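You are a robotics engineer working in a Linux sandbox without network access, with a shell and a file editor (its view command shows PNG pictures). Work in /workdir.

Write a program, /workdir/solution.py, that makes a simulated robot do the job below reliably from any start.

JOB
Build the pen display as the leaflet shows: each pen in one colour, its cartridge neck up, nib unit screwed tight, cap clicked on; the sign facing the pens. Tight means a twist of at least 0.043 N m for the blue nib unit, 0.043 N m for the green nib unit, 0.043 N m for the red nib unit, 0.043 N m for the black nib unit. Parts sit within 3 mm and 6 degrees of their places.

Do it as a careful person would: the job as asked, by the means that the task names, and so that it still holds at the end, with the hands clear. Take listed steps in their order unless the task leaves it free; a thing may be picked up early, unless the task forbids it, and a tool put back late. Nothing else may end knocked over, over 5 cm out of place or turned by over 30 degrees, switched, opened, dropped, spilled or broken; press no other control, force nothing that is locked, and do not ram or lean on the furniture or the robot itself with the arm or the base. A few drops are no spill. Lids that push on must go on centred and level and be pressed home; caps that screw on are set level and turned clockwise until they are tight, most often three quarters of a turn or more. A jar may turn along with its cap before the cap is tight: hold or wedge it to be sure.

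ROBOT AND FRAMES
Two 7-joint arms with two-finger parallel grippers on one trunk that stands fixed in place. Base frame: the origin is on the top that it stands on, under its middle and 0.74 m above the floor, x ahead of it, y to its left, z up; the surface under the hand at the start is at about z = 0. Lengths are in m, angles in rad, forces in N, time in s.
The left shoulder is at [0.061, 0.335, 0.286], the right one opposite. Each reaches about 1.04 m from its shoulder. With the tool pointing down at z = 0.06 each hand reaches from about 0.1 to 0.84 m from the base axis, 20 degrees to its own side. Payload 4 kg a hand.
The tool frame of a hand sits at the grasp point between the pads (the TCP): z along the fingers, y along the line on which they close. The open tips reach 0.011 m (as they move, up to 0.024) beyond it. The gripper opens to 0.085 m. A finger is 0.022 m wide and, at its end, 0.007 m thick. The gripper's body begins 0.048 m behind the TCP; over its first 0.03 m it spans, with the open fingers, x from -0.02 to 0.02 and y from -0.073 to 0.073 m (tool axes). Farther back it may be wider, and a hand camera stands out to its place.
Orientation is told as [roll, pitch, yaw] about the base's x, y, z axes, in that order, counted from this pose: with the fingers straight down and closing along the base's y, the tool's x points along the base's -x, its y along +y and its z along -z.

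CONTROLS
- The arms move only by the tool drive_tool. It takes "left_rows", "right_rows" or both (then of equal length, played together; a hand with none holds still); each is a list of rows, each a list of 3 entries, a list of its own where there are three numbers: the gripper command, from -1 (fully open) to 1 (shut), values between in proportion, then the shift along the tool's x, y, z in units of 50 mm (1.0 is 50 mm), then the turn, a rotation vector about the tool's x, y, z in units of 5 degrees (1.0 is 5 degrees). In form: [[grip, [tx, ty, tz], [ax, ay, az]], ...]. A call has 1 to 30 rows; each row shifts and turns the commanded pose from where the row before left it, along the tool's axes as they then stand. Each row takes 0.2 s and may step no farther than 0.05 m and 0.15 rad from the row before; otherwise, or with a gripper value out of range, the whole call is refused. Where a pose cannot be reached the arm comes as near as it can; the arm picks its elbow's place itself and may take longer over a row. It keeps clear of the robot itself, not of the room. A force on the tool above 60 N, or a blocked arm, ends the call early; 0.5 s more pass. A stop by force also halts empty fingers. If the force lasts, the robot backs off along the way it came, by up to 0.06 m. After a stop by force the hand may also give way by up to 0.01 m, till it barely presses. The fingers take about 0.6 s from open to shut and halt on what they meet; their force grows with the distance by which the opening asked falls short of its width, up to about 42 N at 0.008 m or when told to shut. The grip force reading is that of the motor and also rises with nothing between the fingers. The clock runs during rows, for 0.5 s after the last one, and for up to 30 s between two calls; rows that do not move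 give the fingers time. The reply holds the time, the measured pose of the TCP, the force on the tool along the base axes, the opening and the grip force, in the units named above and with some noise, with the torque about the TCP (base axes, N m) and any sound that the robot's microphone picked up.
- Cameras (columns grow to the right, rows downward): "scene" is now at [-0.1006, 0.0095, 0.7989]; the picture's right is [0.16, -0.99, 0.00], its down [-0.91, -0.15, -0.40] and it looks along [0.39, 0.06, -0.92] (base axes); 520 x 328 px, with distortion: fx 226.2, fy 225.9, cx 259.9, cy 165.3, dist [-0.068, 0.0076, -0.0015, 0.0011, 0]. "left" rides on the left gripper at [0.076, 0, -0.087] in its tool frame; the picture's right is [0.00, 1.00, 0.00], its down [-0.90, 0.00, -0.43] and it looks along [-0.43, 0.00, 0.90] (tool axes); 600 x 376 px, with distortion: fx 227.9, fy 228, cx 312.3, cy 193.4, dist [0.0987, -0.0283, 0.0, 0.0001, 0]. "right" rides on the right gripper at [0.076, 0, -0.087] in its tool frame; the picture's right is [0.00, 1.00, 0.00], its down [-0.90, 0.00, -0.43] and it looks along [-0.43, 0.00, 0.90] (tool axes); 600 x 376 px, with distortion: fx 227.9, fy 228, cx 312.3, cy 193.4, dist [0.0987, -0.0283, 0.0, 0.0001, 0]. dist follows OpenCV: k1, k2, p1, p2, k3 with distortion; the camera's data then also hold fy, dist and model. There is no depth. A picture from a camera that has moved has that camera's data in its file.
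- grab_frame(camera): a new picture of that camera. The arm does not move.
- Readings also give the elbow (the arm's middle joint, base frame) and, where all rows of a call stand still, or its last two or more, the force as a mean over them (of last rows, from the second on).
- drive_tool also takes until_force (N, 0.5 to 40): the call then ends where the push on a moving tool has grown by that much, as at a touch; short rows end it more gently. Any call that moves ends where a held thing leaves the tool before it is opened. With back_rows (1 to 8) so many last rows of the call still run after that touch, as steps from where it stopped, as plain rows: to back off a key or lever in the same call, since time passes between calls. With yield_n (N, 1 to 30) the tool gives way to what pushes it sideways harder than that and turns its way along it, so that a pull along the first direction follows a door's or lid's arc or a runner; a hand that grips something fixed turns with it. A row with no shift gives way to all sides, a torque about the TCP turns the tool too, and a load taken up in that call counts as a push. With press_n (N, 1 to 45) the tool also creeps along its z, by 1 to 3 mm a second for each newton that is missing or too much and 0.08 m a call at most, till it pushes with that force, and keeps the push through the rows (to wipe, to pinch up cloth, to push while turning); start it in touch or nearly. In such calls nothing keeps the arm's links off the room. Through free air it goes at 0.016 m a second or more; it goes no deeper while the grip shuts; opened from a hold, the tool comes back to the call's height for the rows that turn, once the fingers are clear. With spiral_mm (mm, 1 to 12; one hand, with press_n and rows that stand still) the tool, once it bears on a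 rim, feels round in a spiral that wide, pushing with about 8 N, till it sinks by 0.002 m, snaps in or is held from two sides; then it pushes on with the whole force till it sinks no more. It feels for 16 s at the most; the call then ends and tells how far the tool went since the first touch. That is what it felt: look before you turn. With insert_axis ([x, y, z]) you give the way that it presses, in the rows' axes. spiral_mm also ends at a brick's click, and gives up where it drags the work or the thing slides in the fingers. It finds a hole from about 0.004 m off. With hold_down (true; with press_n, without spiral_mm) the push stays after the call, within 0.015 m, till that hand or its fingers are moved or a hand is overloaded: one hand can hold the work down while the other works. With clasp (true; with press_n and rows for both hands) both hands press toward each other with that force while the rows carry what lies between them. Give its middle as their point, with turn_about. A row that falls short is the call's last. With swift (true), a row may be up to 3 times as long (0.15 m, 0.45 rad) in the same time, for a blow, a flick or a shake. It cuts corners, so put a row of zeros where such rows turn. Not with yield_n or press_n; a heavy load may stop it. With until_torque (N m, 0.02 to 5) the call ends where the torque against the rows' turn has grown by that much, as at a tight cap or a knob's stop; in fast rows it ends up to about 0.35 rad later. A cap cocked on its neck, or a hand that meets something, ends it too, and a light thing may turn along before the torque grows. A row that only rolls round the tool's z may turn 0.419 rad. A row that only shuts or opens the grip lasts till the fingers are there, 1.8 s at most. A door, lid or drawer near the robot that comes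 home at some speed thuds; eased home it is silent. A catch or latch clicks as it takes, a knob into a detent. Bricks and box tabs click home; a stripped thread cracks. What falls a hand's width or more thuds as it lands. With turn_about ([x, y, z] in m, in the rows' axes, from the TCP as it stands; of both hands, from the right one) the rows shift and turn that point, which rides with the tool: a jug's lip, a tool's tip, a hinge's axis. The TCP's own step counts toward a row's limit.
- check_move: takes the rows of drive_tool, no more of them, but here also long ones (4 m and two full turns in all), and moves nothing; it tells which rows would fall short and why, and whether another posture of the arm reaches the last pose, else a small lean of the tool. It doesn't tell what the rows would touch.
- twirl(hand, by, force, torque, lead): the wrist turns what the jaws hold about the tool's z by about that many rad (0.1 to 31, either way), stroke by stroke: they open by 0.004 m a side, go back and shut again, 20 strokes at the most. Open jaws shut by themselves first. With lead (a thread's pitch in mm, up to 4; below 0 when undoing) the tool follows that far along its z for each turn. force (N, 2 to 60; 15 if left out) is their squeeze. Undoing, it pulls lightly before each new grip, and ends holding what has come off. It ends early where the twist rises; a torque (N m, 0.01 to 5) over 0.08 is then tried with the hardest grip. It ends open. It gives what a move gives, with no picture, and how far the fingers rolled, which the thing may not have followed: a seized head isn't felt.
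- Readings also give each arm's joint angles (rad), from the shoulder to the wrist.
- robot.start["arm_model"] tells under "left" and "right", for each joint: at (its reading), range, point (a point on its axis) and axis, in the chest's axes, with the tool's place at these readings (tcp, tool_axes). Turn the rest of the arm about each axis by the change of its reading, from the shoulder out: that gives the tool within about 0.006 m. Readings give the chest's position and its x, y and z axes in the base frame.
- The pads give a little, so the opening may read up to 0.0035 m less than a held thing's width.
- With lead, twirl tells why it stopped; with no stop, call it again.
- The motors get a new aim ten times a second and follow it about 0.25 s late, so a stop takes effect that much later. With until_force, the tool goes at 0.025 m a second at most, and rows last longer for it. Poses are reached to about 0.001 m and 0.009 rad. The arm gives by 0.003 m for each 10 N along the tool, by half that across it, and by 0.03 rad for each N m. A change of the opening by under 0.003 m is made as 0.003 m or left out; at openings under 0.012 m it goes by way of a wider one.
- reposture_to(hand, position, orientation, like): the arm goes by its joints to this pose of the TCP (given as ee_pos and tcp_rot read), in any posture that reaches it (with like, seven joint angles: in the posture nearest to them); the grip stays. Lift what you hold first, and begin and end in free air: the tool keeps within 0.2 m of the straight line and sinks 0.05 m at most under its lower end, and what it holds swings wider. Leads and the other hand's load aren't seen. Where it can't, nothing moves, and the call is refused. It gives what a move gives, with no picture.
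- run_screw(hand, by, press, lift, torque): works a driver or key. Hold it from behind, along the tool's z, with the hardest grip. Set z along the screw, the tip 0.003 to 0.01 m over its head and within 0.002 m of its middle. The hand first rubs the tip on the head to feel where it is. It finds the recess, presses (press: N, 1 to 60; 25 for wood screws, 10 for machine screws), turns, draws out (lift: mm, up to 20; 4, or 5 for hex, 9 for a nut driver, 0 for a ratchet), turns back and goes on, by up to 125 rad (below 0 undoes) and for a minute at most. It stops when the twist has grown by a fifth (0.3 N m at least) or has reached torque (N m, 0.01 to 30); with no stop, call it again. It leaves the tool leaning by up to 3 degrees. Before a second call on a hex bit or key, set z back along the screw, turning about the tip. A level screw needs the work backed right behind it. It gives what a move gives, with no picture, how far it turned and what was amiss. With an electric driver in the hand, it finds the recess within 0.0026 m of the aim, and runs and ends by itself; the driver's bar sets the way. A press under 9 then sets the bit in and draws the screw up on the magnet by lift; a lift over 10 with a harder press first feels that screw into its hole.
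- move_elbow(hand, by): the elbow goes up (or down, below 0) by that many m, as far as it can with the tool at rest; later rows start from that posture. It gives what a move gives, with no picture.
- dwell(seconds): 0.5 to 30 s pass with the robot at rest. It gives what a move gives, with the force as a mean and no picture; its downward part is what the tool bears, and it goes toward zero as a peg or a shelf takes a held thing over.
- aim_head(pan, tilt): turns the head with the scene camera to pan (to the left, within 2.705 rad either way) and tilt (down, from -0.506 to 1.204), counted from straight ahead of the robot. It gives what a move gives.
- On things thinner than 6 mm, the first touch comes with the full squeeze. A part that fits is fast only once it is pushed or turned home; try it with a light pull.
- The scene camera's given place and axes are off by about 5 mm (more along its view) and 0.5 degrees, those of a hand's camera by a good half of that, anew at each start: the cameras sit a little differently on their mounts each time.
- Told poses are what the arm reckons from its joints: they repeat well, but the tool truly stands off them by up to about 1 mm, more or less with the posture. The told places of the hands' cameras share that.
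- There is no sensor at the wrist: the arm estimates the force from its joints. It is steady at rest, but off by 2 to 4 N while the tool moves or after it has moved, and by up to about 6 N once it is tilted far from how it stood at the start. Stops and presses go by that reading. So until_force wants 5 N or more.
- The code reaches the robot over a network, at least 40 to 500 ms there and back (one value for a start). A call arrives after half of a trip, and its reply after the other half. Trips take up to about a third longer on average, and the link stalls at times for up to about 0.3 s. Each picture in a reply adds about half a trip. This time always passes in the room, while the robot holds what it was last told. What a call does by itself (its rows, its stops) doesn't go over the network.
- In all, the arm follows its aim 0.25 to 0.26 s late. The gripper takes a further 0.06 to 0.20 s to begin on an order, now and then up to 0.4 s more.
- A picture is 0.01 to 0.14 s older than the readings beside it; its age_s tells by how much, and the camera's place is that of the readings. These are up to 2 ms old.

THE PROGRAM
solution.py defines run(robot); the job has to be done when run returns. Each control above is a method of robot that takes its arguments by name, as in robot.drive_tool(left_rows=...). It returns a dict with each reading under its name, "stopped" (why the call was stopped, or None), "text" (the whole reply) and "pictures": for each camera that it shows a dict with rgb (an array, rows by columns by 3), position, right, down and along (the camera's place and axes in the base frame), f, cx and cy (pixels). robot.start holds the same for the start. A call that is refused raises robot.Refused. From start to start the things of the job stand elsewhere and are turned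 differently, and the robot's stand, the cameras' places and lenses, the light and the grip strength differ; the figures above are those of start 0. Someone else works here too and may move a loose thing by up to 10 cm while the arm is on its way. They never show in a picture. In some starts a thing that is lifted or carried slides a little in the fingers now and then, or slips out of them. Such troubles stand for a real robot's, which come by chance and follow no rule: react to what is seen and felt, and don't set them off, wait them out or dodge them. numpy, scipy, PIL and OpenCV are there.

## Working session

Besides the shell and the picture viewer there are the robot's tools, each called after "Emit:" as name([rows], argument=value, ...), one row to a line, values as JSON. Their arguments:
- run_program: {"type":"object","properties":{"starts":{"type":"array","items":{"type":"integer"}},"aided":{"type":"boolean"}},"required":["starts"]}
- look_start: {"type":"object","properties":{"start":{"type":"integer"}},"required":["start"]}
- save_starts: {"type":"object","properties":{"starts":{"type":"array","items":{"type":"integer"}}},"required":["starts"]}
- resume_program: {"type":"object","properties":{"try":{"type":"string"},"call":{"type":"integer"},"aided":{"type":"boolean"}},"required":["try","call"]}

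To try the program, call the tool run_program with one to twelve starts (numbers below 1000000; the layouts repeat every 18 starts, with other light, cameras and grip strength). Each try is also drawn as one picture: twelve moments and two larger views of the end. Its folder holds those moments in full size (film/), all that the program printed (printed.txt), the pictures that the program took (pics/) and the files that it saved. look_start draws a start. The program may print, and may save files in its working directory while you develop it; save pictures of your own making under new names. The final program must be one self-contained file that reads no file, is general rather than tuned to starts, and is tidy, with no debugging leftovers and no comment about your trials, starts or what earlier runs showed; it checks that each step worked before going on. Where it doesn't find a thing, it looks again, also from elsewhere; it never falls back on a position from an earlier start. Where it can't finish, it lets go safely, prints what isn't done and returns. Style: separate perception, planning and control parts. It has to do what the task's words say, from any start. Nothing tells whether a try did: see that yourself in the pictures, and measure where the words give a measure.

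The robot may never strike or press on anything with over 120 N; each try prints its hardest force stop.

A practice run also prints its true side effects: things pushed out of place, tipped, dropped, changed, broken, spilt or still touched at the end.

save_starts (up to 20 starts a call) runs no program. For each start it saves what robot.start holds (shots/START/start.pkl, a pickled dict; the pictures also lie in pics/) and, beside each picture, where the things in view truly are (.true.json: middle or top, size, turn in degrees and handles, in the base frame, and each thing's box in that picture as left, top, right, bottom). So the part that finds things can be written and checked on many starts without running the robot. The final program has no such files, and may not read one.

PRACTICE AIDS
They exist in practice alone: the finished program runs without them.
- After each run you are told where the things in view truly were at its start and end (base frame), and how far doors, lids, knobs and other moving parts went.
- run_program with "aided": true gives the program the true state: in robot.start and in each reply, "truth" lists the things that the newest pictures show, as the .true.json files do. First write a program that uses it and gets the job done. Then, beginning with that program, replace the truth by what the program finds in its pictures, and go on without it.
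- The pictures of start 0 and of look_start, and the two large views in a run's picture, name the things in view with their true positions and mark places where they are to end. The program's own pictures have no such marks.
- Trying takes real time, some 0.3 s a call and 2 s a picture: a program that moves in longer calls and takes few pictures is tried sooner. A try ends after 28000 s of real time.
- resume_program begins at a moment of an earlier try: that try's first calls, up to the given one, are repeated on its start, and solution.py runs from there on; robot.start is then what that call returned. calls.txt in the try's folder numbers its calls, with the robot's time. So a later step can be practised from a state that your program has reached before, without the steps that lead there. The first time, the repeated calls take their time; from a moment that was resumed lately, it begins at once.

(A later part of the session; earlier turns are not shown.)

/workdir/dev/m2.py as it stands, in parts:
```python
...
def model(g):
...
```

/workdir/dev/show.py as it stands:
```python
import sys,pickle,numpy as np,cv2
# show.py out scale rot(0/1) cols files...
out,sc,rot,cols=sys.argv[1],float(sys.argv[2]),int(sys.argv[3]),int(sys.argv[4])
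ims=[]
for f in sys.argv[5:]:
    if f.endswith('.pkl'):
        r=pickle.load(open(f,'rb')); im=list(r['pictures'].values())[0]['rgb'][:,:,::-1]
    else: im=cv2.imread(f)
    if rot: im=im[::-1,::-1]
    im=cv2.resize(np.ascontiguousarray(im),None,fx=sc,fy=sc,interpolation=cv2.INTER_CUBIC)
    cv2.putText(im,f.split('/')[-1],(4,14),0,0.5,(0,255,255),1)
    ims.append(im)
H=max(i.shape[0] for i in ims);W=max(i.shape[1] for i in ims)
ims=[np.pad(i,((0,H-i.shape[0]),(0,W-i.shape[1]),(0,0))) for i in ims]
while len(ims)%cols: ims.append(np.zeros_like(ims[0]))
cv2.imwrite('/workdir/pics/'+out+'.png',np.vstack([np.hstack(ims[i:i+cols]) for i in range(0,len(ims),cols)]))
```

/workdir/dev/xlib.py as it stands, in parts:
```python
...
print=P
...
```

View /workdir/pics/scenes0.png

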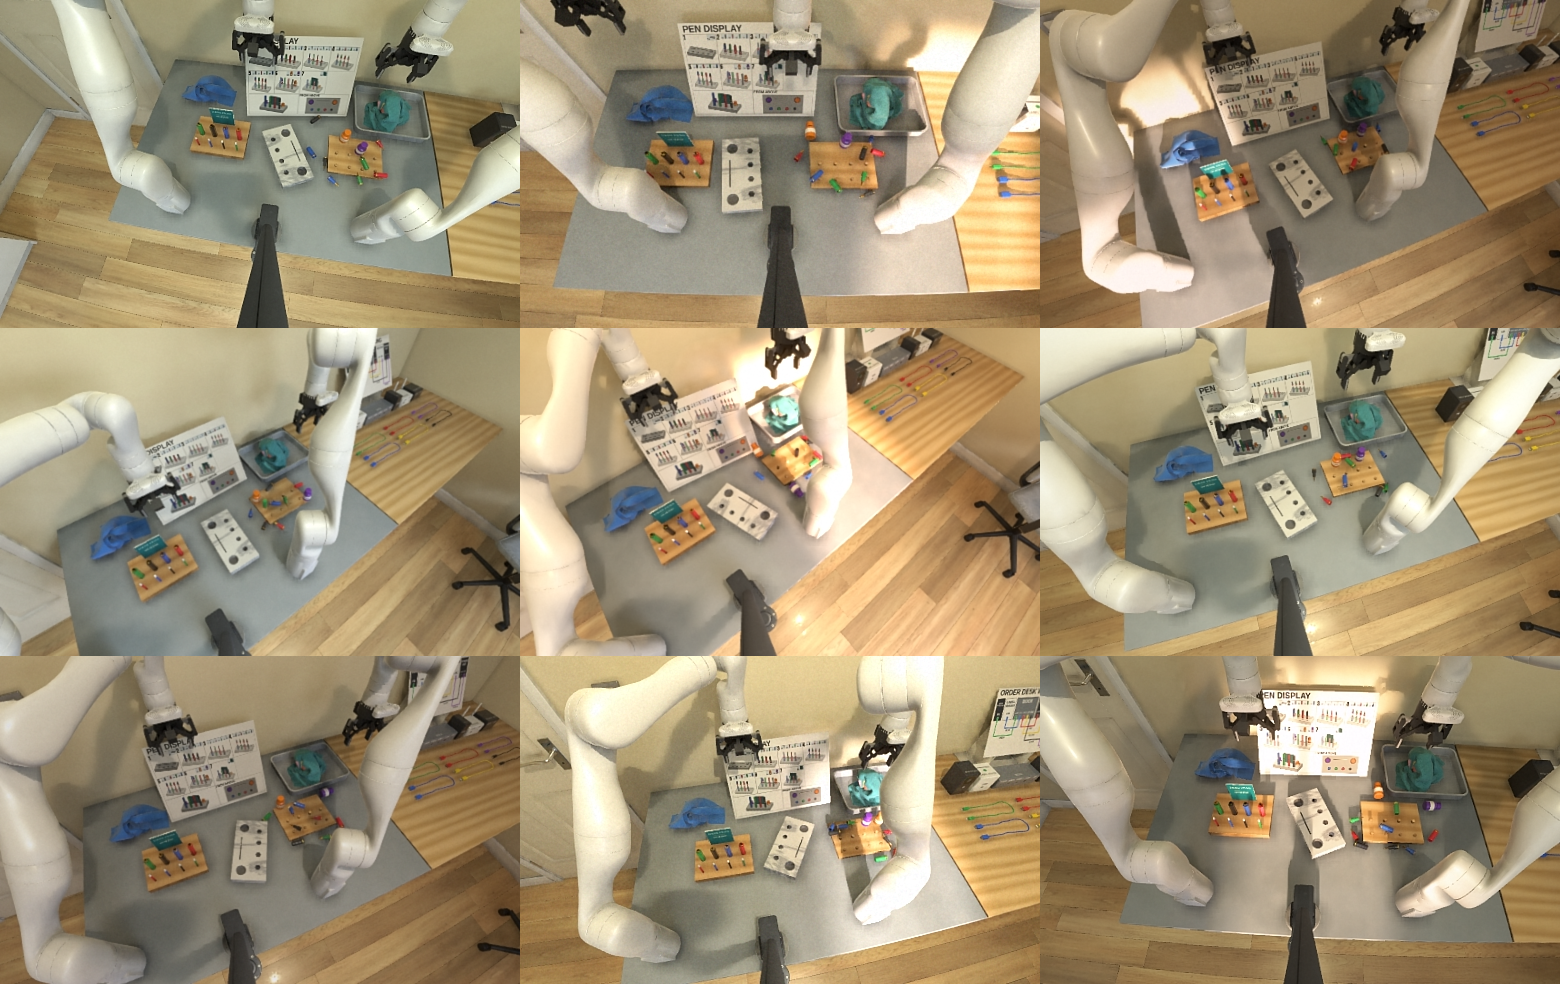

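```bash
cd /workdir; cat dev/e3.py dev/e4.py dev/e6.py; ls dev/src; python -c "
import pickle
s=pickle.load(open('shots/0/start.pkl','rb'))
print(s.keys()); print(s['arm_model']); print({k:v for k,v in s['pictures']['left'].items() if k!='rgb'})"
```

```text
def run(robot):
    x=X2(robot); L,Rr='left','right'
    ya=-153.17*D; S=np.array([.29583,-.03351,.0305]); Q=Rz(ya)
    hole=S+Q@[-.072,-.03,0]
    Rd=rpy2R([0,0,0]); Rh=rpy2R([0,0,ya+90*D+60*D])
    x.post(Rr,[.33,-.4,.25],Rd)
    x.post(L,[.335,.205,.16],Rd); x.gap(L,.034); x.snap(L,'b_pre')
    x.go(L,[.335,.2053,.088],Rd); x.fine(L,[.335,.2053,.088],Rd); x.gap(L,0); x.snap(L,'b_grip')
    x.rel(L,[0,0,.04],.01); x.rel(L,[0,0,.08]); x.snap(L,'b_up')
    x.go(L,[hole[0],hole[1],.2],Rh); x.go(L,[hole[0],hole[1],.135],Rh); x.snap(L,'b_hover')
    x.go(L,[hole[0],hole[1],.116],Rh); x.fine(L,[hole[0],hole[1],.116],Rh); x.snap(L,'b_near')
    x.rel(L,[0,0,-.035],.002,tag='insert',until_force=6); x.snap(L,'b_in')
    x.still(L,3,'spiral',press_n=10,spiral_mm=4)
    x.snap(L,'b_in2'); x.gap(L,.03); x.rel(L,[0,0,.05]); x.snap(L,'b_done')
    x.rel(L,[0,0,.05])
    x.go(L,[.283,.255,.18],Rd); x.gap(L,.024); x.go(L,[.283,.255,.12],Rd); x.snap(L,'c_pre')
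    x.go(L,[.283,.2553,.084],Rd); x.fine(L,[.283,.2553,.084],Rd); x.gap(L,0.003); x.snap(L,'c_grip')
    x.rel(L,[0,0,.04],.01); x.rel(L,[0,0,.1]); x.snap(L,'c_up')
    x.go(L,[hole[0],hole[1],.22],Rh); x.go(L,[hole[0],hole[1],.195],Rh); x.snap(L,'c_hover')
    x.go(L,[hole[0],hole[1],.178],Rh); x.fine(L,[hole[0],hole[1],.178],Rh); x.snap(L,'c_near')
    x.rel(L,[0,0,-.057],.003,tag='insert',until_force=6); x.snap(L,'c_in')
    x.gap(L,.02); x.rel(L,[0,0,.01]); x.snap(L,'c_done'); x.rel(L,[0,0,.1])
    x.go(L,[.3,.2,.25],Rd)
    # green nib
    c=np.array([.246,-.311,.014]); az=120*D
    c=np.array([.326,-.129,.009]); az=38*D
    a=np.array([np.cos(az),np.sin(az),0]); Rg=np.c_[-a,np.cross(-Z_,-a),-Z_]
    g=c-a*.014; g[2]=.0255
    x.post(Rr,[.33,-.25,.2],Rg); x.go(Rr,g+[0,0,.12],Rg); x.gap(Rr,.032); x.snap(Rr,'k_pre0'); x.go(Rr,g+[0,0,.04],Rg); x.snap(Rr,'k_pre1')
    x.go(Rr,g,Rg,.01); x.gap(Rr,0); x.snap(Rr,'k_grip'); x.rel(Rr,[0,0,.17]); x.snap(Rr,'k_up')
    H=np.array([.33,-.05,.24])
    zp=np.array([0,1,-1])/2**.5; zq=np.array([0,-1,-1])/2**.5; a=-zq
    Rp=np.c_[-a,np.cross(zp,-a),zp]; Rq=np.c_[X_*-1,np.cross(zq,-X_),zq]
    x.post(L,H+a*.14,Rq); x.gap(L,.032)
    x.go(Rr,H-zp*.0165,Rp); x.snap(Rr,'h_p0'); x.snap(L,'h_q0')
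    x.go(L,H+a*.075,Rq); x.snap(Rr,'h_p1'); x.snap(L,'h_q1')
    rows=x.rows(L,H+a*.038,Rq,.005); P(robot.check_move(left_rows=rows)['text'])
    x.go(L,H+a*.038,Rq,.005,until_force=8); x.snap(Rr,'h_p2'); x.snap(L,'h_q2'); x.snap('scene','h_s2')
    x.gap(L,0); x.say(Rr,'P'); x.snap(Rr,'h_p3'); x.snap(L,'h_q3')
    x.gap(Rr,.05); x.rel(Rr,-zp*.035); x.gap(Rr,.085);x.snap(Rr,'h_p4'); x.snap(L,'h_q4')
    x.go(L,H+a*.038,Rq@Rz(90*D)); x.snap(Rr,'h_p5'); x.snap(L,'h_q5')
def truth(x,names):
    r=x.r.grab_frame(camera='right')
    P([ (t['name'],t['centre'],t['yaw'],t['tilt'],{k:v for k,v in t.items() if k not in('name','centre','yaw','tilt','box','size','foot_top_z')}) for t in r['truth'] if t['name'] in names])
def run(robot):
    x=X2(robot); L,Rr='left','right'; x.grip[L]=0.5
    hole=np.array([.3465,.0257-.0009,.0305]); Rd=rpy2R([0,0,0])
    c=np.array([.219,-.221,.006]); az=-127*D; a0=np.array([np.cos(az)*np.sin(99*D),np.sin(az)*np.sin(99*D),np.cos(99*D)])
    a=np.array([np.cos(az),np.sin(az),0]); Rg=np.c_[a,np.cross(-Z_,a),-Z_]
    g=c-a0*.0205; g[2]=.0255
    x.go(L,[.25,-.1,.25],Rg); x.go(L,g+[0,0,.1],Rg); x.gap(L,.032); x.go(L,g+[0,0,.04],Rg); x.snap(L,'n_pre1')
    x.go(L,g,Rg,.01); x.gap(L,0); x.snap(L,'n_grip'); x.rel(L,[0,0,.2]); x.snap(L,'n_up')
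    H=np.array([.33,-.05,.24])
    zp=np.array([0,-1,-1])/2**.5; zq=np.array([0,1,-1])/2**.5; a=-zq
    Rp=np.c_[a,np.cross(zp,a),zp]@Ry(9*D); Rq=np.c_[X_*-1,np.cross(zq,-X_),zq]
    x.go(Rr,H+a*.16,Rq); x.gap(Rr,.028)
    x.go(L,[.33,-.03,.26],rpy2R([0,0,-90*D])); x.go(L,H-Rp[:,2]*.0165,Rp); x.snap(L,'h_p0'); x.snap(Rr,'h_q0')
    x.go(Rr,H+a*.085,Rq); x.snap(L,'h_p1'); x.snap(Rr,'h_q1')
    x.go(Rr,H+a*.038,Rq,.005,until_force=8); x.snap(L,'h_p2'); x.snap(Rr,'h_q2')
    x.gap(Rr,0); x.say(L,'P'); x.snap(Rr,'h_q3')
    x.gap(L,.05); x.rel(L,-Rp[:,2]*.035); x.gap(L,.085);x.snap(L,'h_p4'); x.snap(Rr,'h_q4')
    x.go(Rr,H+a*.038,Rq@Rz(90*D)); x.snap(L,'h_p5'); 
    x.go(L,[.3,.25,.3],Rp)
    x.go(Rr,[hole[0],hole[1],.22],Rd); x.go(Rr,[hole[0],hole[1],.17],Rd); x.snap(Rr,'n_hover')
    x.camlook(L,hole+[-.02,.17,.1],hole+[0,0,.085],-Z_); x.snap(L,'o_hover')
    x.fine(Rr,[hole[0],hole[1],.155],Rd); x.snap(L,'o_near')
    x.rel(Rr,[0,0,-.03],.001,tag='insert',until_force=6); x.snap(L,'o_in'); x.snap(Rr,'n_in')
    N=['blue nib unit','blue pen barrel','blue ink cartridge']
    truth(x,N)
    for i in range(3):
        x.say(Rr,'twirl',robot.twirl(hand=Rr,by=6,lead=1.5,torque=0.06,force=20)); x.snap(L,'o_tw%d'%i); truth(x,N)
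def truth(x,names):
    r=x.r.grab_frame(camera='right')
    P([ (t['name'],t['centre'],t['yaw'],t['tilt']) for t in r['truth'] if t['name'] in names])
def run(robot):
    x=X2(robot); L,Rr='left','right'; x.grip[Rr]=.55
    N=['blue nib unit','blue pen barrel','pen stand','blue pen cap','pen sign','orange ink bottle']
    x.say(Rr,'tw',robot.twirl(hand=Rr,by=3,lead=2,torque=.08,force=20))
    Rd=rpy2R([0,0,0]); hole=np.array([.3465,.0257,.0305])
    x.rel(Rr,[0,0,.1]); x.snap(L,'o_nib'); x.rel(L,[0,.15,.1]); x.post(L,[.33,.2,.3],Rd); x.post(Rr,[.33,-.15,.25],Rd)
    c=np.array([.326,-.129,.009]); az=38*D
    a=np.array([np.cos(az),np.sin(az),0]); Rg=np.c_[-a,np.cross(-Z_,-a),-Z_]
    g=c-a*.014; g[2]=.0255
    x.go(Rr,g+[0,0,.15],Rg); x.gap(Rr,.032); x.go(Rr,g+[0,0,.04],Rg)
    x.go(Rr,g,Rg,.01); x.gap(Rr,0); x.rel(Rr,[0,0,.2])
    H=np.array([.33,-.05,.24])
    zp=np.array([0,1,-1])/2**.5; zq=np.array([0,-1,-1])/2**.5; a=-zq
    Rp=np.c_[-a,np.cross(zp,-a),zp]; Rq=np.c_[X_*-1,np.cross(zq,-X_),zq]
    x.go(L,H+a*.14,Rq); x.gap(L,.032); x.go(Rr,H-zp*.0165,Rp); x.go(L,H+a*.075,Rq); x.go(L,H+a*.038,Rq,.005,until_force=8)
    x.gap(L,0); x.gap(Rr,.05); x.rel(Rr,-zp*.06); x.gap(Rr,.085); x.rel(Rr,[0,-.15,0])
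    x.go(L,[hole[0],hole[1],.25],Rd); x.go(L,[hole[0],hole[1],.2],Rd); x.snap(L,'k_hover')
    x.camlook(Rr,hole+[-.02,-.18,.12],hole+[0,0,.10],-Z_); x.snap(Rr,'o_hover')
    x.fine(L,[hole[0],hole[1],.18],Rd); x.snap(Rr,'o_near')
    x.rel(L,[0,0,-.04],.001,tag='insert',until_force=6); x.snap(Rr,'o_in'); truth(x,N)
    for i in range(8):
        x.rel(L,[0,0,-.002],.001,tag='push'); truth(x,['blue pen cap'])
        if x.last['left_wrist_force'][2]>40: break
    x.snap(Rr,'o_click'); x.rel(L,[0,0,.006],.001,tag='back');x.rel(L,[0,0,.002],.001,tag='back');x.rel(L,[0,0,.002],.001,tag='back'); truth(x,N)
    x.gap(L,.03); x.rel(L,[0,0,.08]); x.snap(Rr,'o_done'); truth(x,N)
    x.rel(Rr,[0,-.1,.1]); x.go(Rr,[.33,-.3,.25],Rd)
    # sign
    ya=-153.17*D; S=np.array([.29583,-.03351,.0305]); Q=Rz(ya); slot=S+Q@[0,.035,0]
    x.go(L,[.39,.23,.25],Rd); x.gap(L,.085); x.go(L,[.39,.23,.17],Rd); x.snap(L,'s_pre0')
    x.go(L,[.393,.23,.17],rpy2R([0,0,90*D])); x.gap(L,.02); x.snap(L,'s_pre1')
    x.go(L,[.393,.23,.115],rpy2R([0,0,90*D]),.01); x.gap(L,0); x.snap(L,'s_grip'); x.rel(L,[0,0,.04],.01); x.rel(L,[0,0,.13]); x.snap(L,'s_up')
    Rs=rpy2R([0,0,90*D+(ya+90*D)])
    x.go(L,[slot[0],slot[1],.28],Rs); x.go(L,[slot[0],slot[1],.16],Rs); x.snap(L,'s_hover'); x.fine(L,[slot[0],slot[1],.143],Rs); x.snap(L,'s_near')
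    x.rel(L,[0,0,-.035],.002,tag='insert',until_force=6); x.gap(L,.02); x.rel(L,[0,0,.1]); x.snap(L,'s_done'); truth(x,N)
    x.go(L,[.33,.25,.3],Rd)
    b=np.array([.398,-.248,.0]); well=S+Q@[.085,.027,0]
    x.go(Rr,b+[0,0,.2],Rd); x.gap(Rr,.045); x.go(Rr,b+[0,0,.12],Rd); x.snap(Rr,'t_pre'); x.go(Rr,b+[0,0,.075],Rd,.01); x.gap(Rr,0); x.rel(Rr,[0,0,.15]); x.snap(Rr,'t_up')
    Rb=rpy2R([0,0,ya+90*D+90*D])
    x.go(Rr,well+[0,0,.2],Rb); x.go(Rr,well+[0,0,.09],Rb); x.snap(Rr,'t_hover'); x.fine(Rr,well+[0,0,.068],Rb)
    x.rel(Rr,[0,0,-.035],.002,tag='insert',until_force=6); x.gap(Rr,.04); x.rel(Rr,[0,0,.15]); x.snap(Rr,'t_done'); truth(x,N)
dict_keys(['stopped', 'text', 'time_s', 'left_ee_pos', 'left_tcp_rot', 'left_wrist_force', 'left_ft_torque', 'left_finger_gap', 'left_gripper_force', 'left_joint angles', 'left_elbow', 'right_ee_pos', 'right_tcp_rot', 'right_wrist_force', 'right_ft_torque', 'right_finger_gap', 'right_gripper_force', 'right_joint angles', 'right_elbow', 'chest position', 'chest axes', 'head pan, tilt', 'pictures', 'arm_model'])
{'left': {'at': [0.13317, 0.41853, -0.61523, 1.40377, 0.23946, 1.39574, 2.3918], 'range': [[-3.05433, 3.05433], [-2.19911, 2.19911], [-3.05433, 3.05433], [0.03491, 2.53073], [-3.05433, 3.05433], [-2.04204, 2.04204], [-3.05433, 3.05433]], 'point': [[0.06, 0.33, -0.1283], [0.0607, 0.3353, 0.0], [0.1463, 0.3303, 0.1923], [0.227, 0.3142, 0.386], [0.3732, 0.1697, 0.3509], [0.4494, 0.0985, 0.3324], [0.4491, 0.0984, 0.1649]], 'axis': [[0.0, 0.0, -1.0], [0.1328, 0.9911, 0.0], [0.4028, -0.054, 0.9137], [0.6311, 0.7394, -0.2345], [0.7207, -0.6707, -0.1753], [0.6811, 0.7322, -0.001], [-0.0015, 0.0, -1.0]], 'slides': [False, False, False, False, False, False, False], 'tcp': [0.4488, 0.0984, 0.0229], 'tool_axes': [[-1.0, -0.0006, 0.0015], [-0.0006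, 1.0, 0.0], [-0.0015, 0.0, -1.0]]}, 'right': {'at': [-0.8128, 0.62762, -1.51721, 1.57725, 0.62849, 1.53257, 2.42217], 'range': [[-3.05433, 3.05433], [-2.19911, 2.19911], [-3.05433, 3.05433], [0.03491, 2.53073], [-3.05433, 3.05433], [-2.04204, 2.04204], [-3.05433, 3.05433]], 'point': [[0.06, -0.33, -0.1283], [0.0561, -0.3337, 0.0], [0.1364, -0.4278, 0.1703], [0.218, -0.5135, 0.3443], [0.3716, -0.3725, 0.3404], [0.4511, -0.3027, 0.3365], [0.4514, -0.3026, 0.1691]], 'axis': [[0.0, 0.0, 1.0], [0.7262, 0.6875, 0.0], [-0.4037, 0.4264, -0.8094], [-0.5167, 0.6238, 0.5864], [-0.7523, -0.6577, 0.0367], [-0.6582, 0.7528, -0.0014], [-0.002, 0.0002, 1.0]], 'slides': [False, False, False, False, False, False, False], 'tcp': [0.4516, -0.3026, 0.027], 'tool_axes': [[-1.0, 0.0009, -0.002], [0.0009, 1.0, -0.0002], [0.002, -0.0002, -1.0]]}}
{'position': array([0.3724, 0.0985, 0.3956]), 'right': array([8.e-04, 1.e+00, 2.e-04]), 'down': array([ 9.034e-01, -9.000e-04,  4.288e-01]), 'along': array([ 4.288e-01, -1.000e-04, -9.034e-01]), 'f': 227.9, 'cx': 312.3, 'cy': 193.4, 'fy': 228.0, 'dist': array([ 0.0987, -0.0283,  0.    ,  0.0001,  0.    ]), 'model': 'radial', 'age_s': 0.023}
```

```bash
cd /workdir; ls runs/006_start0 runs/007_start0 runs/009_start0 | tr '\n' ' '; python dev/show.py a 1.3 1 2 runs/007_start0/o_hover.pkl runs/009_start0/o_hover.pkl runs/007_start0/h_p4.pkl runs/007_start0/h_p5.pkl
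```

```text
runs/006_start0: b_done.pkl b_grip.pkl b_hover.pkl b_in.pkl b_in2.pkl b_near.pkl b_pre.pkl b_up.pkl c_done.pkl c_grip.pkl c_hover.pkl c_in.pkl c_near.pkl c_pre.pkl c_up.pkl calls.txt film film.png h_p0.pkl h_p1.pkl h_p2.pkl h_p3.pkl h_p4.pkl h_p5.pkl h_q0.pkl h_q1.pkl h_q2.pkl h_q3.pkl h_q4.pkl h_q5.pkl h_s2.pkl k_grip.pkl k_pre0.pkl k_pre1.pkl k_up.pkl log.txt pics printed.txt solution.py  runs/007_start0: calls.txt film film.png h_p0.pkl h_p1.pkl h_p2.pkl h_p4.pkl h_p5.pkl h_q0.pkl h_q1.pkl h_q2.pkl h_q3.pkl h_q4.pkl log.txt n_grip.pkl n_hover.pkl n_in.pkl n_pre1.pkl n_up.pkl o_hover.pkl o_in.pkl o_near.pkl o_tw0.pkl o_tw1.pkl o_tw2.pkl pics printed.txt solution.py  runs/009_start0: calls.txt film film.png k_hover.pkl log.txt o_click.pkl o_done.pkl o_hover.pkl o_in.pkl o_near.pkl o_nib.pkl pics printed.txt s_done.pkl s_grip.pkl s_hover.pkl s_near.pkl s_pre0.pkl s_pre1.pkl s_up.pkl solution.py t_done.pkl t_hover.pkl t_pre.pkl t_up.pkl 
```

View /workdir/pics/a.png

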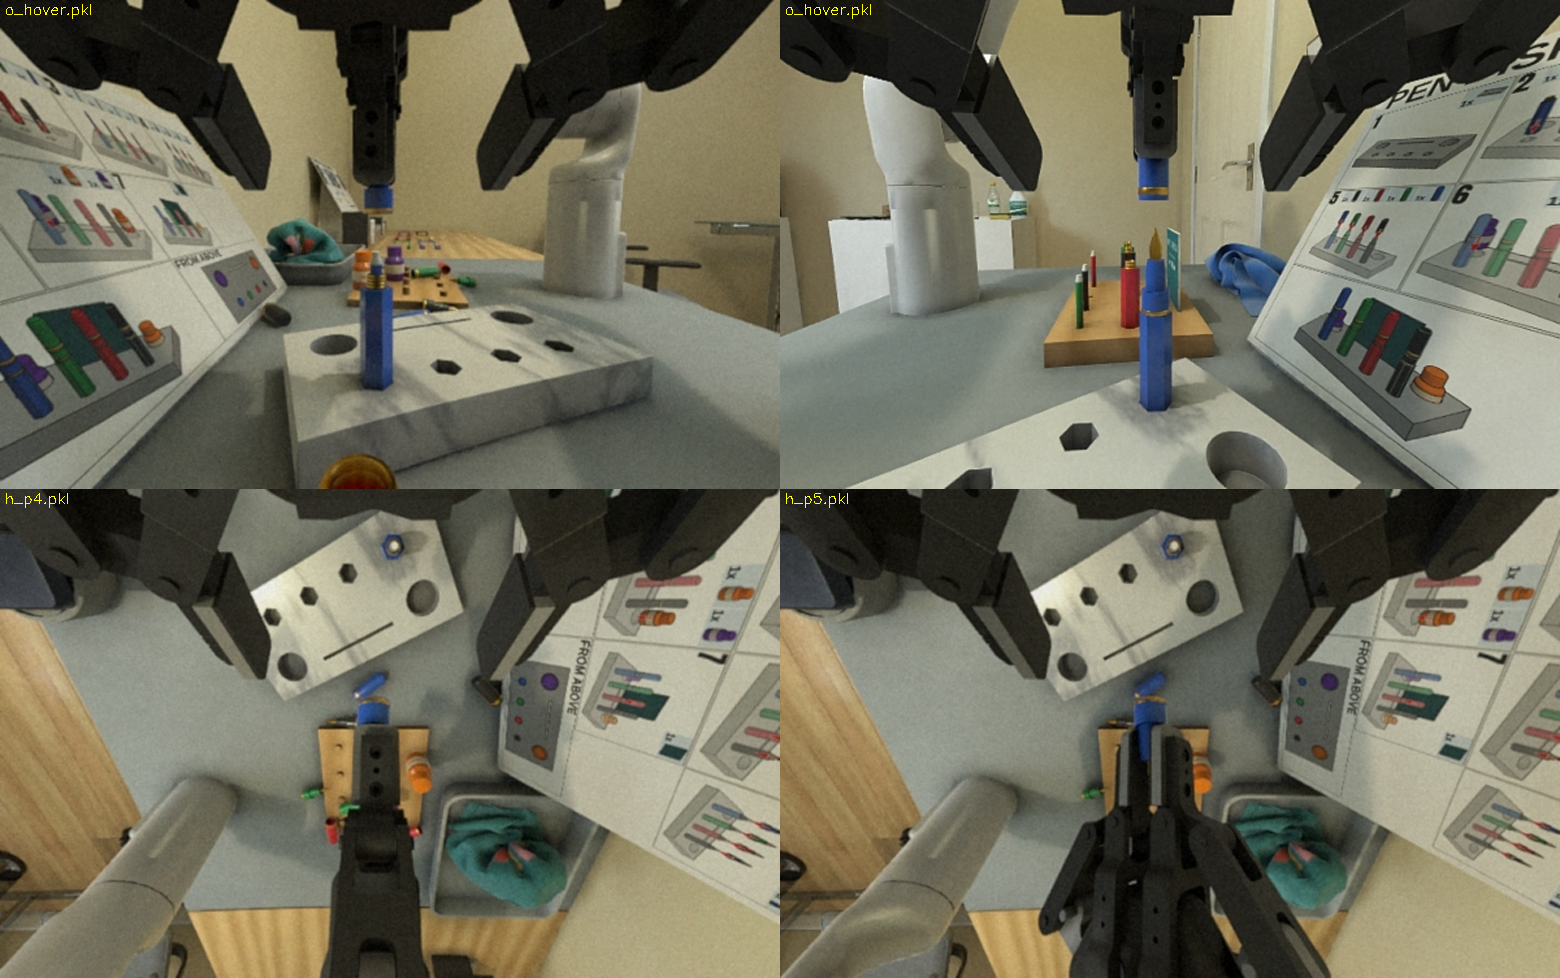

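```bash
mkdir -p /workdir/dev/src; cd /workdir/dev/src
cat > 00_head.py <<'EOF'
"""Builds the pen display that the leaflet shows, with a two-armed robot.

The file has five parts: geometry, models of the things, perception, planning and control. The job at
the end ties them together. Poses are 4 x 4 matrices in the base frame, lengths are in metres.
"""
import functools
import itertools
from dataclasses import dataclass, field

import cv2
import numpy as np
from scipy import ndimage
from scipy.spatial.transform import Rotation

MM = 0.001
DEG = np.pi / 180
X, Y, Z = np.eye(3)


# ======================================================================================================
# Geometry
# ======================================================================================================

def unit(vectors):
    vectors = np.asarray(vectors, float)
    return vectors / np.maximum(np.linalg.norm(vectors, axis=-1, keepdims=True), 1e-12)


def angle_between(a, b):
    return float(np.arccos(np.clip(unit(a) @ unit(b), -1, 1)))


def skew(v):
    return np.array([[0, -v[2], v[1]], [v[2], 0, -v[0]], [-v[1], v[0], 0]])


def shift(vector):
    pose = np.eye(4)
    pose[:3, 3] = vector
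    return pose


def turn(rotation_vector):
    pose = np.eye(4)
    angle = np.linalg.norm(rotation_vector)
    if angle > 1e-12:
        k = skew(np.asarray(rotation_vector) / angle)
        pose[:3, :3] += np.sin(angle) * k + (1 - np.cos(angle)) * k @ k
    return pose


def rotation_of(pose):
    return Rotation.from_matrix(pose[:3, :3]).as_rotvec()


def inverse(pose):
    result = np.eye(4)
    result[:3, :3] = pose[:3, :3].T
    result[:3, 3] = -pose[:3, 3] @ pose[:3, :3]
    return result


def transform(pose, points):
    return np.asarray(points) @ pose[:3, :3].T + pose[:3, 3]


def origin(pose):
    return pose[:3, 3]


def axis(pose):
    return pose[:3, 2]


def yaw_of(pose):
    return float(np.arctan2(pose[1, 0], pose[0, 0]))


def heading(angle):
    return np.array([np.cos(angle), np.sin(angle), 0.0])


def pose_along(position, z_axis, x_hint):
    """The pose at a position with the given z axis and its x axis as near to the hint as can be."""
    pose = shift(position)
    pose[:3, 2] = unit(z_axis)
    pose[:3, 1] = unit(np.cross(z_axis, x_hint))
    pose[:3, 0] = np.cross(pose[:3, 1], pose[:3, 2])
    return pose


def swing(a, b):
    """The rotation vector of the shortest turn from one direction to another."""
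    return unit(np.cross(a, b)) * angle_between(a, b)


def distance(a, b):
    return float(np.linalg.norm(origin(a) - origin(b)))
EOF
cat > 10_shapes.py <<'EOF'


# ======================================================================================================
# Models of the things and of the gripper
# ======================================================================================================

class Piece:
    """A convex solid between two polygons with the same number of corners."""

    def __init__(self, bottom, top, material):
        self.bottom, self.top, self.material = np.array(bottom, float), np.array(top, float), material
        self.corners = np.vstack([self.bottom, self.top])
        base, ahead = self.bottom, np.roll(self.bottom, -1, axis=0)
        lid = np.cross(base[1] - base[0], base[2] - base[0])
        normals = unit(np.vstack([np.cross(ahead - base, self.top - base), lid, lid]))
        anchors = np.vstack([base, base[0], self.top[0]])
        normals *= np.sign(np.sum((anchors - self.corners.mean(0)) * normals, axis=1))[:, None]
        self.normals, self.offsets = normals, np.sum(normals * anchors, axis=1)

    def moved(self, pose):
        return Piece(transform(pose, self.bottom), transform(pose, self.top), self.material)

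    def edges(self):
        """Each edge as its two ends and the normals of its two faces."""
        count = len(self.bottom)
        for i in range(count):
            j = (i + 1) % count
            yield self.bottom[j], self.top[j], self.normals[i], self.normals[j]
            yield self.bottom[i], self.bottom[j], self.normals[i], self.normals[count]
            yield self.top[i], self.top[j], self.normals[i], self.normals[count + 1]

    def faces(self):
        """Each face as quadrilaterals, with its normal."""
        count = len(self.bottom)
        for i in range(count):
            j = (i + 1) % count
            yield (self.bottom[i], self.bottom[j], self.top[j], self.top[i]), self.normals[i]
        for ring, normal in ((self.bottom, self.normals[count]), (self.top, self.normals[count + 1])):
            for i in range(count // 2 - 1):
                yield (ring[i], ring[i + 1], ring[-i - 2], ring[-i - 1]), normal


def polygon(radius, z, sides=24):
    """A regular polygon with a flat toward +x; the radius is that of its flats."""
    angles = (np.arange(sides) + 0.5) * 2 * np.pi / sides
    radius = radius / np.cos(np.pi / sides) if sides < 12 else radius
    return np.c_[radius * np.cos(angles), radius * np.sin(angles), np.full(sides, z)]


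def rectangle(x0, x1, y0, y1, z):
    return np.array([[x0, y0, z], [x1, y0, z], [x1, y1, z], [x0, y1, z]], float)


def lathe(z0, z1, r0, r1, material, sides=24):
    """A cylinder or cone around z, given in millimetres."""
    return Piece(polygon(r0, z0, sides) * MM, polygon(r1, z1, sides) * MM, material)


def box(xs, ys, zs, material):
    """A box, given by its ranges in millimetres."""
    return Piece(rectangle(*xs, *ys, zs[0]) * MM, rectangle(*xs, *ys, zs[1]) * MM, material)


def midpoints(length, spacing):
    count = max(1, round(length / spacing))
    return (np.arange(count) + 0.5) / count


class Shape:
    """A union of convex pieces, with the outlines of holes in its top face."""

    def __init__(self, pieces, holes=(), spacing=2 * MM):
        self.pieces, self.holes, self.spacing = pieces, holes, spacing
        self.normals = np.vstack([piece.normals for piece in pieces])
        self.offsets = np.concatenate([piece.offsets for piece in pieces])
        self.firsts = np.cumsum([0] + [len(piece.offsets) for piece in pieces[:-1]])
        corners = np.vstack([piece.corners for piece in pieces])
        self.low, self.high = corners.min(0), corners.max(0)
        self.centre = (self.low + self.high) / 2
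        self.radius = np.linalg.norm(corners - self.centre, axis=1).max()

    def clearance(self, points):
        """A lower bound on each point's distance from the shape, negative inside."""
        heights = points @ self.normals.T - self.offsets
        return np.maximum.reduceat(heights, self.firsts, axis=1).min(1)

    def hides(self, eye, points, margin):
        """Which points lie behind the shape grown by the margin, seen from the eye."""
        rate = (points - eye) @ self.normals.T
        with np.errstate(divide='ignore', invalid='ignore'):
            crossing = (self.offsets + margin - self.normals @ eye) / rate
        enter = np.maximum.reduceat(np.where(rate < 0, crossing, 0), self.firsts, axis=1)
        leave = np.minimum.reduceat(np.where(rate >= 0, crossing, 1), self.firsts, axis=1)
        return (np.maximum(enter, 0) < np.minimum(leave, 1)).any(1)

    @functools.cached_property
    def hull(self):
        """Points along all edges and across all faces, for collision checks."""
        step, points = 2 * self.spacing, []
        for piece in self.pieces:
            for (a, b, c, d), _ in piece.faces():
                u = np.linspace(0, 1, 2 + int(np.linalg.norm(b - a) / step))[:, None, None]
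                v = np.linspace(0, 1, 2 + int(np.linalg.norm(d - a) / step))[None, :, None]
                points.append(((a + u * (b - a)) * (1 - v) + (d + u * (c - d)) * v).reshape(-1, 3))
        points = np.vstack(points)
        points = points[np.unique(np.round(points / (step / 4)), axis=0, return_index=True)[1]]
        return points[self.clearance(points) > -0.5 * MM]


OPEN_GAP = 0.0853
CAMERA_IN_TOOL = pose_along([0.076, 0, -0.087], [-0.43, 0, 0.903], Y)


def fingertip(gap):
    """How far the fingertips reach beyond the TCP at an opening."""
    return 0.011 + np.sqrt(0.0575 ** 2 - (gap / 2 - 0.0057) ** 2) - 0.044


@functools.cache
def gripper(gap_mm):
    """The fingers and their links at an opening, in the tool's frame."""
    half, tip = gap_mm / 2, fingertip(gap_mm * MM) / MM
    elbow = (62 + 0.1 * gap_mm, -64 - 0.15 * gap_mm)
    outlines = ((11, [(half, tip), (half + 7, tip), (half + 13, tip - 38), (half, tip - 38)]),
                (14, [(half + 2, tip - 27), (half + 11, tip - 27), (half + 32, tip - 49), (half + 2, tip - 52)]),
                (19, [(half + 2, tip - 40), (half + 13, tip - 40), (20, -78), (7, -78)]),
                (10, [(half + 19, tip - 51), (half + 31, tip - 47), (elbow[0] + 2, elbow[1]), (30, -88)]))
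    pieces = []
    for (width, outline), side in itertools.product(outlines, (1, -1)):
        faces = [[(x, side * y, z) for y, z in outline] for x in (-width, width)]
        pieces.append(Piece(np.array(faces[0]) * MM, np.array(faces[1]) * MM, 'black'))
    return Shape(pieces)


PALM = Shape([box((-32, 32), (-38, 38), (-100, -63), 'black'), lathe(-215, -90, 47, 42, 'black', 12),
              box((30, 100), (-25, 25), (-135, -84), 'black'), box((-90, -40), (-48, 48), (-175, -140), 'black')],
             spacing=5 * MM)
EOF
cat > 40_kinematics.py <<'EOF'


# ======================================================================================================
# Planning
# ======================================================================================================

class Arm:
    """The kinematics of one arm."""

    def __init__(self, model, chest):
        self.rest = np.array(model['at'])
        self.low, self.high = np.array(model['range']).T
        self.points = np.array(model['point']) + chest
        self.axes = unit(model['axis'])
        self.skews = np.array([skew(direction) for direction in self.axes])
        tool_x, _, tool_z = model['tool_axes']
        self.tool = pose_along(np.array(model['tcp']) + chest, tool_z, tool_x)
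        self.shoulder = self.points[1]
        self.upper, self.fore = np.linalg.norm(self.points[[3, 5]] - self.points[[1, 3]], axis=1)
        self.hand = np.linalg.norm(origin(self.tool) - self.points[5])
        self.nearest = np.sqrt(self.upper ** 2 + self.fore ** 2 + 2 * self.upper * self.fore * np.cos(self.high[3]))

    def forward(self, joints):
        """The tool's pose, and a point and the direction of each joint's axis."""
        angles = (joints - self.rest)[:, None, None]
        turns = np.eye(3) + np.sin(angles) * self.skews + (1 - np.cos(angles)) * self.skews @ self.skews
        steps = np.tile(np.eye(4), (7, 1, 1))
        steps[:, :3, :3] = turns
        steps[:, :3, 3] = self.points - np.einsum('nij,nj->ni', turns, self.points)
        frames = np.array(list(itertools.accumulate(steps, np.matmul)))
        points = np.einsum('nij,nj->ni', frames[:, :3, :3], self.points) + frames[:, :3, 3]
        return frames[-1] @ self.tool, points, np.einsum('nij,nj->ni', frames[:, :3, :3], self.axes)

    def track(self, joints, goal):
        """The joints after a small move to the goal, made with the least joint motion; None if it falls short."""
        free = np.ones(7)
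        for _ in range(8):
            tool, points, axes = self.forward(joints)
            error = np.r_[origin(goal) - origin(tool), np.cross(tool[:3, :3].T, goal[:3, :3].T).sum(0) / 2]
            if np.abs(error).max() < 0.5 * MM:
                return joints
            jacobian = np.vstack([np.cross(axes, origin(tool) - points).T, axes.T]) * free
            wanted = joints + jacobian.T @ np.linalg.solve(jacobian @ jacobian.T + 1e-6 * np.eye(6), error)
            joints = np.clip(wanted, self.low + 0.02, self.high - 0.02)
            free = free * (joints == wanted)
        return None

    def follow(self, joints, poses):
        """The joints at each pose of a path; None if the arm can't follow it."""
        postures = []
        for pose in poses:
            ahead = self.track(joints, pose)
            if ahead is None or np.abs(ahead - joints).max() > 0.6:
                return None
            postures.append(joints := ahead)
        return postures

    def highest_elbow(self, wrist):
        reach = np.linalg.norm(wrist - self.shoulder)
        toward = (wrist - self.shoulder) / reach
        along = np.clip((self.upper ** 2 - self.fore ** 2 + reach ** 2) / (2 * reach), -self.upper, self.upper)
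        return self.shoulder + along * toward + np.sqrt(self.upper ** 2 - along ** 2) * unit(Z - toward[2] * toward)

    def lean(self, joints):
        """The angle by which the elbow stands off its highest place."""
        _, points, _ = self.forward(joints)
        toward = points[5] - self.shoulder
        return angle_between(np.cross(toward, points[3] - self.shoulder), np.cross(toward, Z))

    def ease(self, tool):
        """How far a pose lies within the arm's reach with its elbow up, in metres; negative outside."""
        wrist = origin(tool) - self.hand * axis(tool)
        span = wrist - self.shoulder
        reach = np.linalg.norm(span)
        bend = angle_between(wrist - self.highest_elbow(wrist), axis(tool))
        return min(reach - self.nearest - 0.015, self.upper + self.fore - 0.015 - reach,
                   np.linalg.norm(span[:2]) - 0.14, (self.high[5] - 0.12 - bend) * 0.2)

    def posture(self, tool):
        """Joints that reach a pose with the elbow up."""
        joints = np.array([0, 0.4, 0, 1.8, 0, 0.9, 0])
        for _ in range(3):
            start = self.forward(joints)[0]
            for pose in interpolate(start, tool):
                ahead = self.track(joints, pose)
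                joints = joints if ahead is None else ahead
            joints[[2, 4]] = 0
        return joints


def interpolate(start, goal, step=0.045, turn_step=0.14, winding=0):
    """Poses along a straight line; the tool's z swings the short way, and it rolls the long way with a winding."""
    tilt = swing(axis(start), axis(goal))
    roll = yaw_of(inverse(turn(tilt) @ start) @ goal)
    roll -= winding * np.copysign(2 * np.pi, roll)
    count = int(max(1, np.ceil(distance(start, goal) / step), np.ceil(np.hypot(np.linalg.norm(tilt), roll) / turn_step)))
    poses = []
    for part in np.arange(1, count + 1) / count:
        pose = turn(tilt * part) @ start @ turn(Z * roll * part)
        pose[:3, 3] = origin(start) + part * (origin(goal) - origin(start))
        poses.append(pose)
    return poses


def looking(eye, target, top):
    """The tool's pose that aims its camera from the eye at the target, the picture's top toward a direction."""
    along = np.asarray(target, float) - eye
    return pose_along(eye, along, np.cross(along, top)) @ inverse(CAMERA_IN_TOOL)
EOF
cat > 50_control.py <<'EOF'


# ======================================================================================================
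# Control
# ======================================================================================================

TOOL_DOWN = np.diag([-1.0, 1, -1])


class Hand:
    """One arm with its gripper and camera: its readings and its elementary moves."""

    def __init__(self, robot, readings, name):
        self.robot, self.readings, self.name = robot, readings, name
        self.arm = Arm(readings['arm_model'][name], np.array(readings['chest position']))
        self.command = -1.0

    @property
    def pose(self):
        pose = shift(self.readings[self.name + '_ee_pos'])
        pose[:3, :3] = Rotation.from_euler('xyz', self.readings[self.name + '_tcp_rot']).as_matrix() @ TOOL_DOWN
        return pose

    @property
    def joints(self):
        return np.array(self.readings[self.name + '_joint angles'])

    @property
    def gap(self):
        return float(np.clip(self.readings[self.name + '_finger_gap'], 0, OPEN_GAP))

    def call(self, control, **arguments):
        reply = getattr(self.robot, control)(**arguments)
        self.readings.update(reply)
        return reply

    def drive(self, rows, **options):
        return self.call('drive_tool', **{self.name + '_rows': rows}, **options)

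    def move(self, poses, **options):
        """Drives through the poses; gives the reason if the move was stopped on the way."""
        for first in range(0, len(poses), 30):
            chunk = poses[first:first + 30]
            previous = poses[first - 1] if first else self.pose
            steps = [inverse(a) @ b for a, b in zip([previous] + chunk, chunk)]
            rows = [[self.command, (origin(s) / 0.05).tolist(), (rotation_of(s) / (5 * DEG)).tolist()] for s in steps]
            stopped = self.drive(rows, **options)['stopped']
            if stopped:
                return stopped
        return None

    def line(self, goal, step=0.03, **options):
        return self.move(interpolate(self.pose, goal, step), **options)

    def wait(self, rows, **options):
        return self.drive([[self.command, [0, 0, 0], [0, 0, 0]]] * rows, **options)

    def open(self, gap):
        self.command = float(np.clip(1 - 2 * gap / OPEN_GAP, -1, 1))
        self.wait(1)
EOF
cd /workdir; cat > dev/collect.py <<'EOF'
import pickle, time
LOG=open('log.txt','w')
np.set_printoptions(suppress=True,precision=3,linewidth=150)
def P(*a): LOG.write(' '.join(map(str,a))+'\n'); LOG.flush()
def travel(h,goal,hmin=0.24):
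    best=None; s=h.pose
    for w in (0,1):
        a=s.copy(); a[2,3]=max(a[2,3],hmin); b=goal.copy(); b[2,3]=max(b[2,3],hmin)
        poses=(interpolate(s,a) if distance(s,a)>.002 else [])+interpolate(a,b,winding=w)+(interpolate(b,goal) if distance(b,goal)>.002 else [])
        qs=h.arm.follow(h.joints,poses)
        if qs is None: continue
        c=len(poses)+40*h.arm.lean(qs[-1])
        if best is None or c<best[0]: best=(c,poses,qs)
    if best is None: P('no route',h.name,origin(goal),h.arm.ease(goal)); return False
    r=h.move(best[1]+[best[1][-1]]); q=best[2][-1]
    P(h.name,'t',h.readings['time_s'],len(best[1]),'err',(origin(h.pose)-origin(goal))*1000,np.linalg.norm(rotation_of(inverse(goal)@h.pose)).round(4),'dq',abs(h.joints-q).max().round(3),'lean',round(h.arm.lean(h.joints),2),h.joints,r,[l for l in h.readings['text'].split('\n') if 'reach' in l or 'heard' in l])
    if h.arm.lean(h.joints)>.5:
        h.call('move_elbow',hand=h.name,by=.3); P(' elbow t',h.readings['time_s'],round(h.arm.lean(h.joints),2),h.joints)
    return True
def run(robot):
    t0=time.time(); rd=dict(robot.start); L,R=[Hand(robot,rd,n) for n in('left','right')]
    T={}; pics=[]
    def note(r):
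        for t in r['truth']: T[t['name']]=t
    def snap(h,tag):
        n=h if isinstance(h,str) else h.name
        r=robot.grab_frame(camera=n); note(r); pics.append(dict(tag=tag,cam=n,pic=r['pictures'][n],rd={k:v for k,v in rd.items() if k not in('pictures','truth','arm_model')},truth=r['truth']))
    def look(h,eye,target,top,tag,hmin=.24):
        g=looking(np.array(eye,float),target,top)
        if h.arm.ease(g)<0: P('skip',tag,h.name); return False
        if travel(h,g,hmin): snap(h,tag); return True
    def park(h):
        s=1 if h is L else -1
        travel(h,pose_along([.27,s*.56,.36],-Z,heading(180*DEG-s*20*DEG)),.3)
    note(robot.start)
    L.call('aim_head',pan=2.5,tilt=-.3); snap('scene','away')
    park(R)
    st=T['pen stand']; S=np.array([*st['centre'][:2],.03]); ya=st['yaw']*DEG
    for h,s in((L,1),(R,-1)):
        look(h,[.22,s*.03,.36],[.33,s*.03,0],X,'survey',.28)
        look(h,[.22,s*.24,.36],[.33,s*.22,0],X,'survey',.28)
        look(h,[.27,s*.47,.36],[.33,s*.40,0],X,'survey',.28)
        look(h,[.42,s*.30,.38],[.33,s*.27,0],-X,'survey',.28)
        look(h,[.42,s*.02,.38],[.33,s*.02,0],-X,'survey',.28)
        for az,lean,ht in((0,.03,.2),(s*90,.11,.2),(180,.12,.17),(-s*90,.09,.24)):
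            d=heading(az*DEG)
            look(h,S+d*lean+Z*ht,S,-d,'stand',.2)
        if h is L:
            B=np.array(T['blue pen barrel']['centre'])+[-.02,.025,0]
            for az,lean,ht in((180,.09,.22),(-90,.12,.21),(-20,.08,.23)):
                d=heading(az*DEG); look(h,B+d*lean+Z*ht,B,-d,'rack',.2)
            look(h,[.3,-.05,.3],[.56,-.14,.12],Z,'leaflet',.26)
            look(h,[.3,.55,.4],[.3,.9,0],Y,'away',.3)
            park(L)
    names=[n for n in T if 'nib' in n or 'cap' in n or 'bottle' in n]
    rng=np.random.default_rng(0)
    for n in sorted(names,key=lambda n:T[n]['centre'][1]):
        c=np.array(T[n]['centre'])
        for k in range(8):
            d=heading(rng.uniform(0,2*np.pi)); eye=c+d*rng.uniform(.03,.1)+Z*.19
            g=looking(eye,c,-d)
            if max(eye[0],g[0,3],(origin(g)-.2*axis(g))[0])<.44 and R.arm.ease(g)>0:
                if look(R,eye,c,-d,'close '+n,.18): break
    pickle.dump(dict(pics=pics,truth=T,start=robot.start),open('data.pkl','wb'))
    P(len(names),len(T),'real',time.time()-t0,'from',t0); P(list(T))
EOF
cat dev/src/00_head.py dev/src/10_shapes.py dev/src/40_kinematics.py dev/src/50_control.py dev/collect.py > solution.py; python -c "
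import os; os.chdir('/tmp')
exec(open('/workdir/solution.py').read())
s=pickle.load(open('/workdir/shots/0/start.pkl','rb')); h=Hand(None,s,'left'); a=h.arm
print(a.upper,a.fore,a.hand,a.nearest,a.lean(h.joints)); t=time.time()
g=looking(np.array([.22,.03,.36]),[.33,.03,0],X); print(g,a.ease(g)); q=a.follow(h.joints,interpolate(h.pose,g)); print(len(q),q[-1],time.time()-t)
print(len(gripper(30).hull),len(PALM.hull))
"
```

```text
0.4208288250583602 0.31442202530993274 0.3095005977377103 0.24327112571905857 0.2996863181902482
[[ 0.738  0.     0.675  0.223]
 [ 0.    -1.     0.     0.03 ]
 [ 0.675  0.    -0.738  0.245]
 [ 0.     0.     0.     1.   ]] 0.10258106301538429Traceback (most recent call last):
  File "<string>", line 6, in <module>
    g=looking(np.array([.22,.03,.36]),[.33,.03,0],X); print(g,a.ease(g)); q=a.follow(h.joints,interpolate(h.pose,g)); print(len(q),q[-1],time.time()-t)
                                                                                                                            ~~~^^^
TypeError: object of type 'NoneType' has no len()
```

```bash
cd /workdir; python - <<'EOF'
s=open('dev/collect.py').read()
s=s.replace("g=looking(np.array(eye,float),target,top)","g=looking(np.array(eye,float),target,-top)").replace("g=looking(eye,c,-d)","g=looking(eye,c,d)")
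open('dev/collect.py','w').write(s)
EOF
cat dev/src/00_head.py dev/src/10_shapes.py dev/src/40_kinematics.py dev/src/50_control.py dev/collect.py > solution.py; python -c "
import os; os.chdir('/tmp')
exec(open('/workdir/solution.py').read())
s=pickle.load(open('/workdir/shots/0/start.pkl','rb')); h=Hand(None,s,'left'); a=h.arm
t=time.time()
for e,tg,top in (([.22,.03,.36],[.33,.03,0],X),([.22,.24,.36],[.33,.22,0],X),([.27,.47,.36],[.33,.4,0],X),([.42,.3,.38],[.33,.27,0],-X),([.3,-.05,.3],[.56,-.14,.12],Z),([.3,.55,.4],[.3,.9,0],Y)):
  g=looking(np.array(e),tg,-top); print(origin(g),axis(g),a.ease(g))
  for w in (0,1):
    q=a.follow(h.joints,interpolate(h.pose,g,winding=w)); print(q and (len(q),q[-1],a.lean(q[-1])),time.time()-t)
print(len(gripper(30).hull),len(PALM.hull))
"
```

```text
[0.282 0.03  0.263] [-0.147  0.    -0.989] 0.12968561835257505
(5, array([ 0.321,  0.351, -0.702,  1.682,  0.104,  1.269,  2.106]), 0.2787553865630387) 0.003184080123901367
(45, array([ 1.745,  0.889,  1.817,  1.729, -0.842,  1.806, -3.034]), 1.24065816224023) 0.014127492904663086
[0.282 0.235 0.263] [-0.148 -0.055 -0.988] 0.1357602573339777
(5, array([-0.326,  0.011, -0.604,  2.017, -0.092,  1.245,  2.903]), 0.001452133305517395) 0.016531944274902344
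None 0.02653336524963379
[0.319 0.45  0.257] [-0.279 -0.183 -0.943] 0.09798952326107502
(9, array([-1.328,  0.617, -1.348,  1.758,  0.398,  1.543,  3.034]), 0.7303683895076662) 0.030515193939208984
(45, array([-0.017,  0.28 ,  0.59 ,  1.801, -0.145,  1.451, -2.457]), 0.18290312473944587) 0.042070627212524414
[0.364 0.292 0.279] [ 0.211 -0.077 -0.974] 0.09893966219499417
None 0.04820108413696289
(23, array([-0.117, -0.117, -0.149,  2.088, -0.108,  0.957,  0.012]), 0.03258641711444757) 0.05521035194396973
[ 0.404 -0.086  0.265] [ 0.492 -0.17  -0.854] 0.22312456026203498
(5, array([ 0.689,  0.385, -0.537,  1.737,  0.829,  0.844,  1.818]), 0.23572439474915668) 0.05759549140930176
(43, array([ 1.974,  0.783,  1.576,  1.782, -0.85 ,  0.881, -3.034]), 0.9910470765257944) 0.0712900161743164
[0.3   0.647 0.337] [ 0.     0.271 -0.963] 0.15251457550188408
(13, array([-0.724,  0.066,  0.055,  1.732,  0.208,  1.157,  2.283]), 0.0035220673687144594) 0.07581901550292969
None 0.08095431327819824
2434 1144
```

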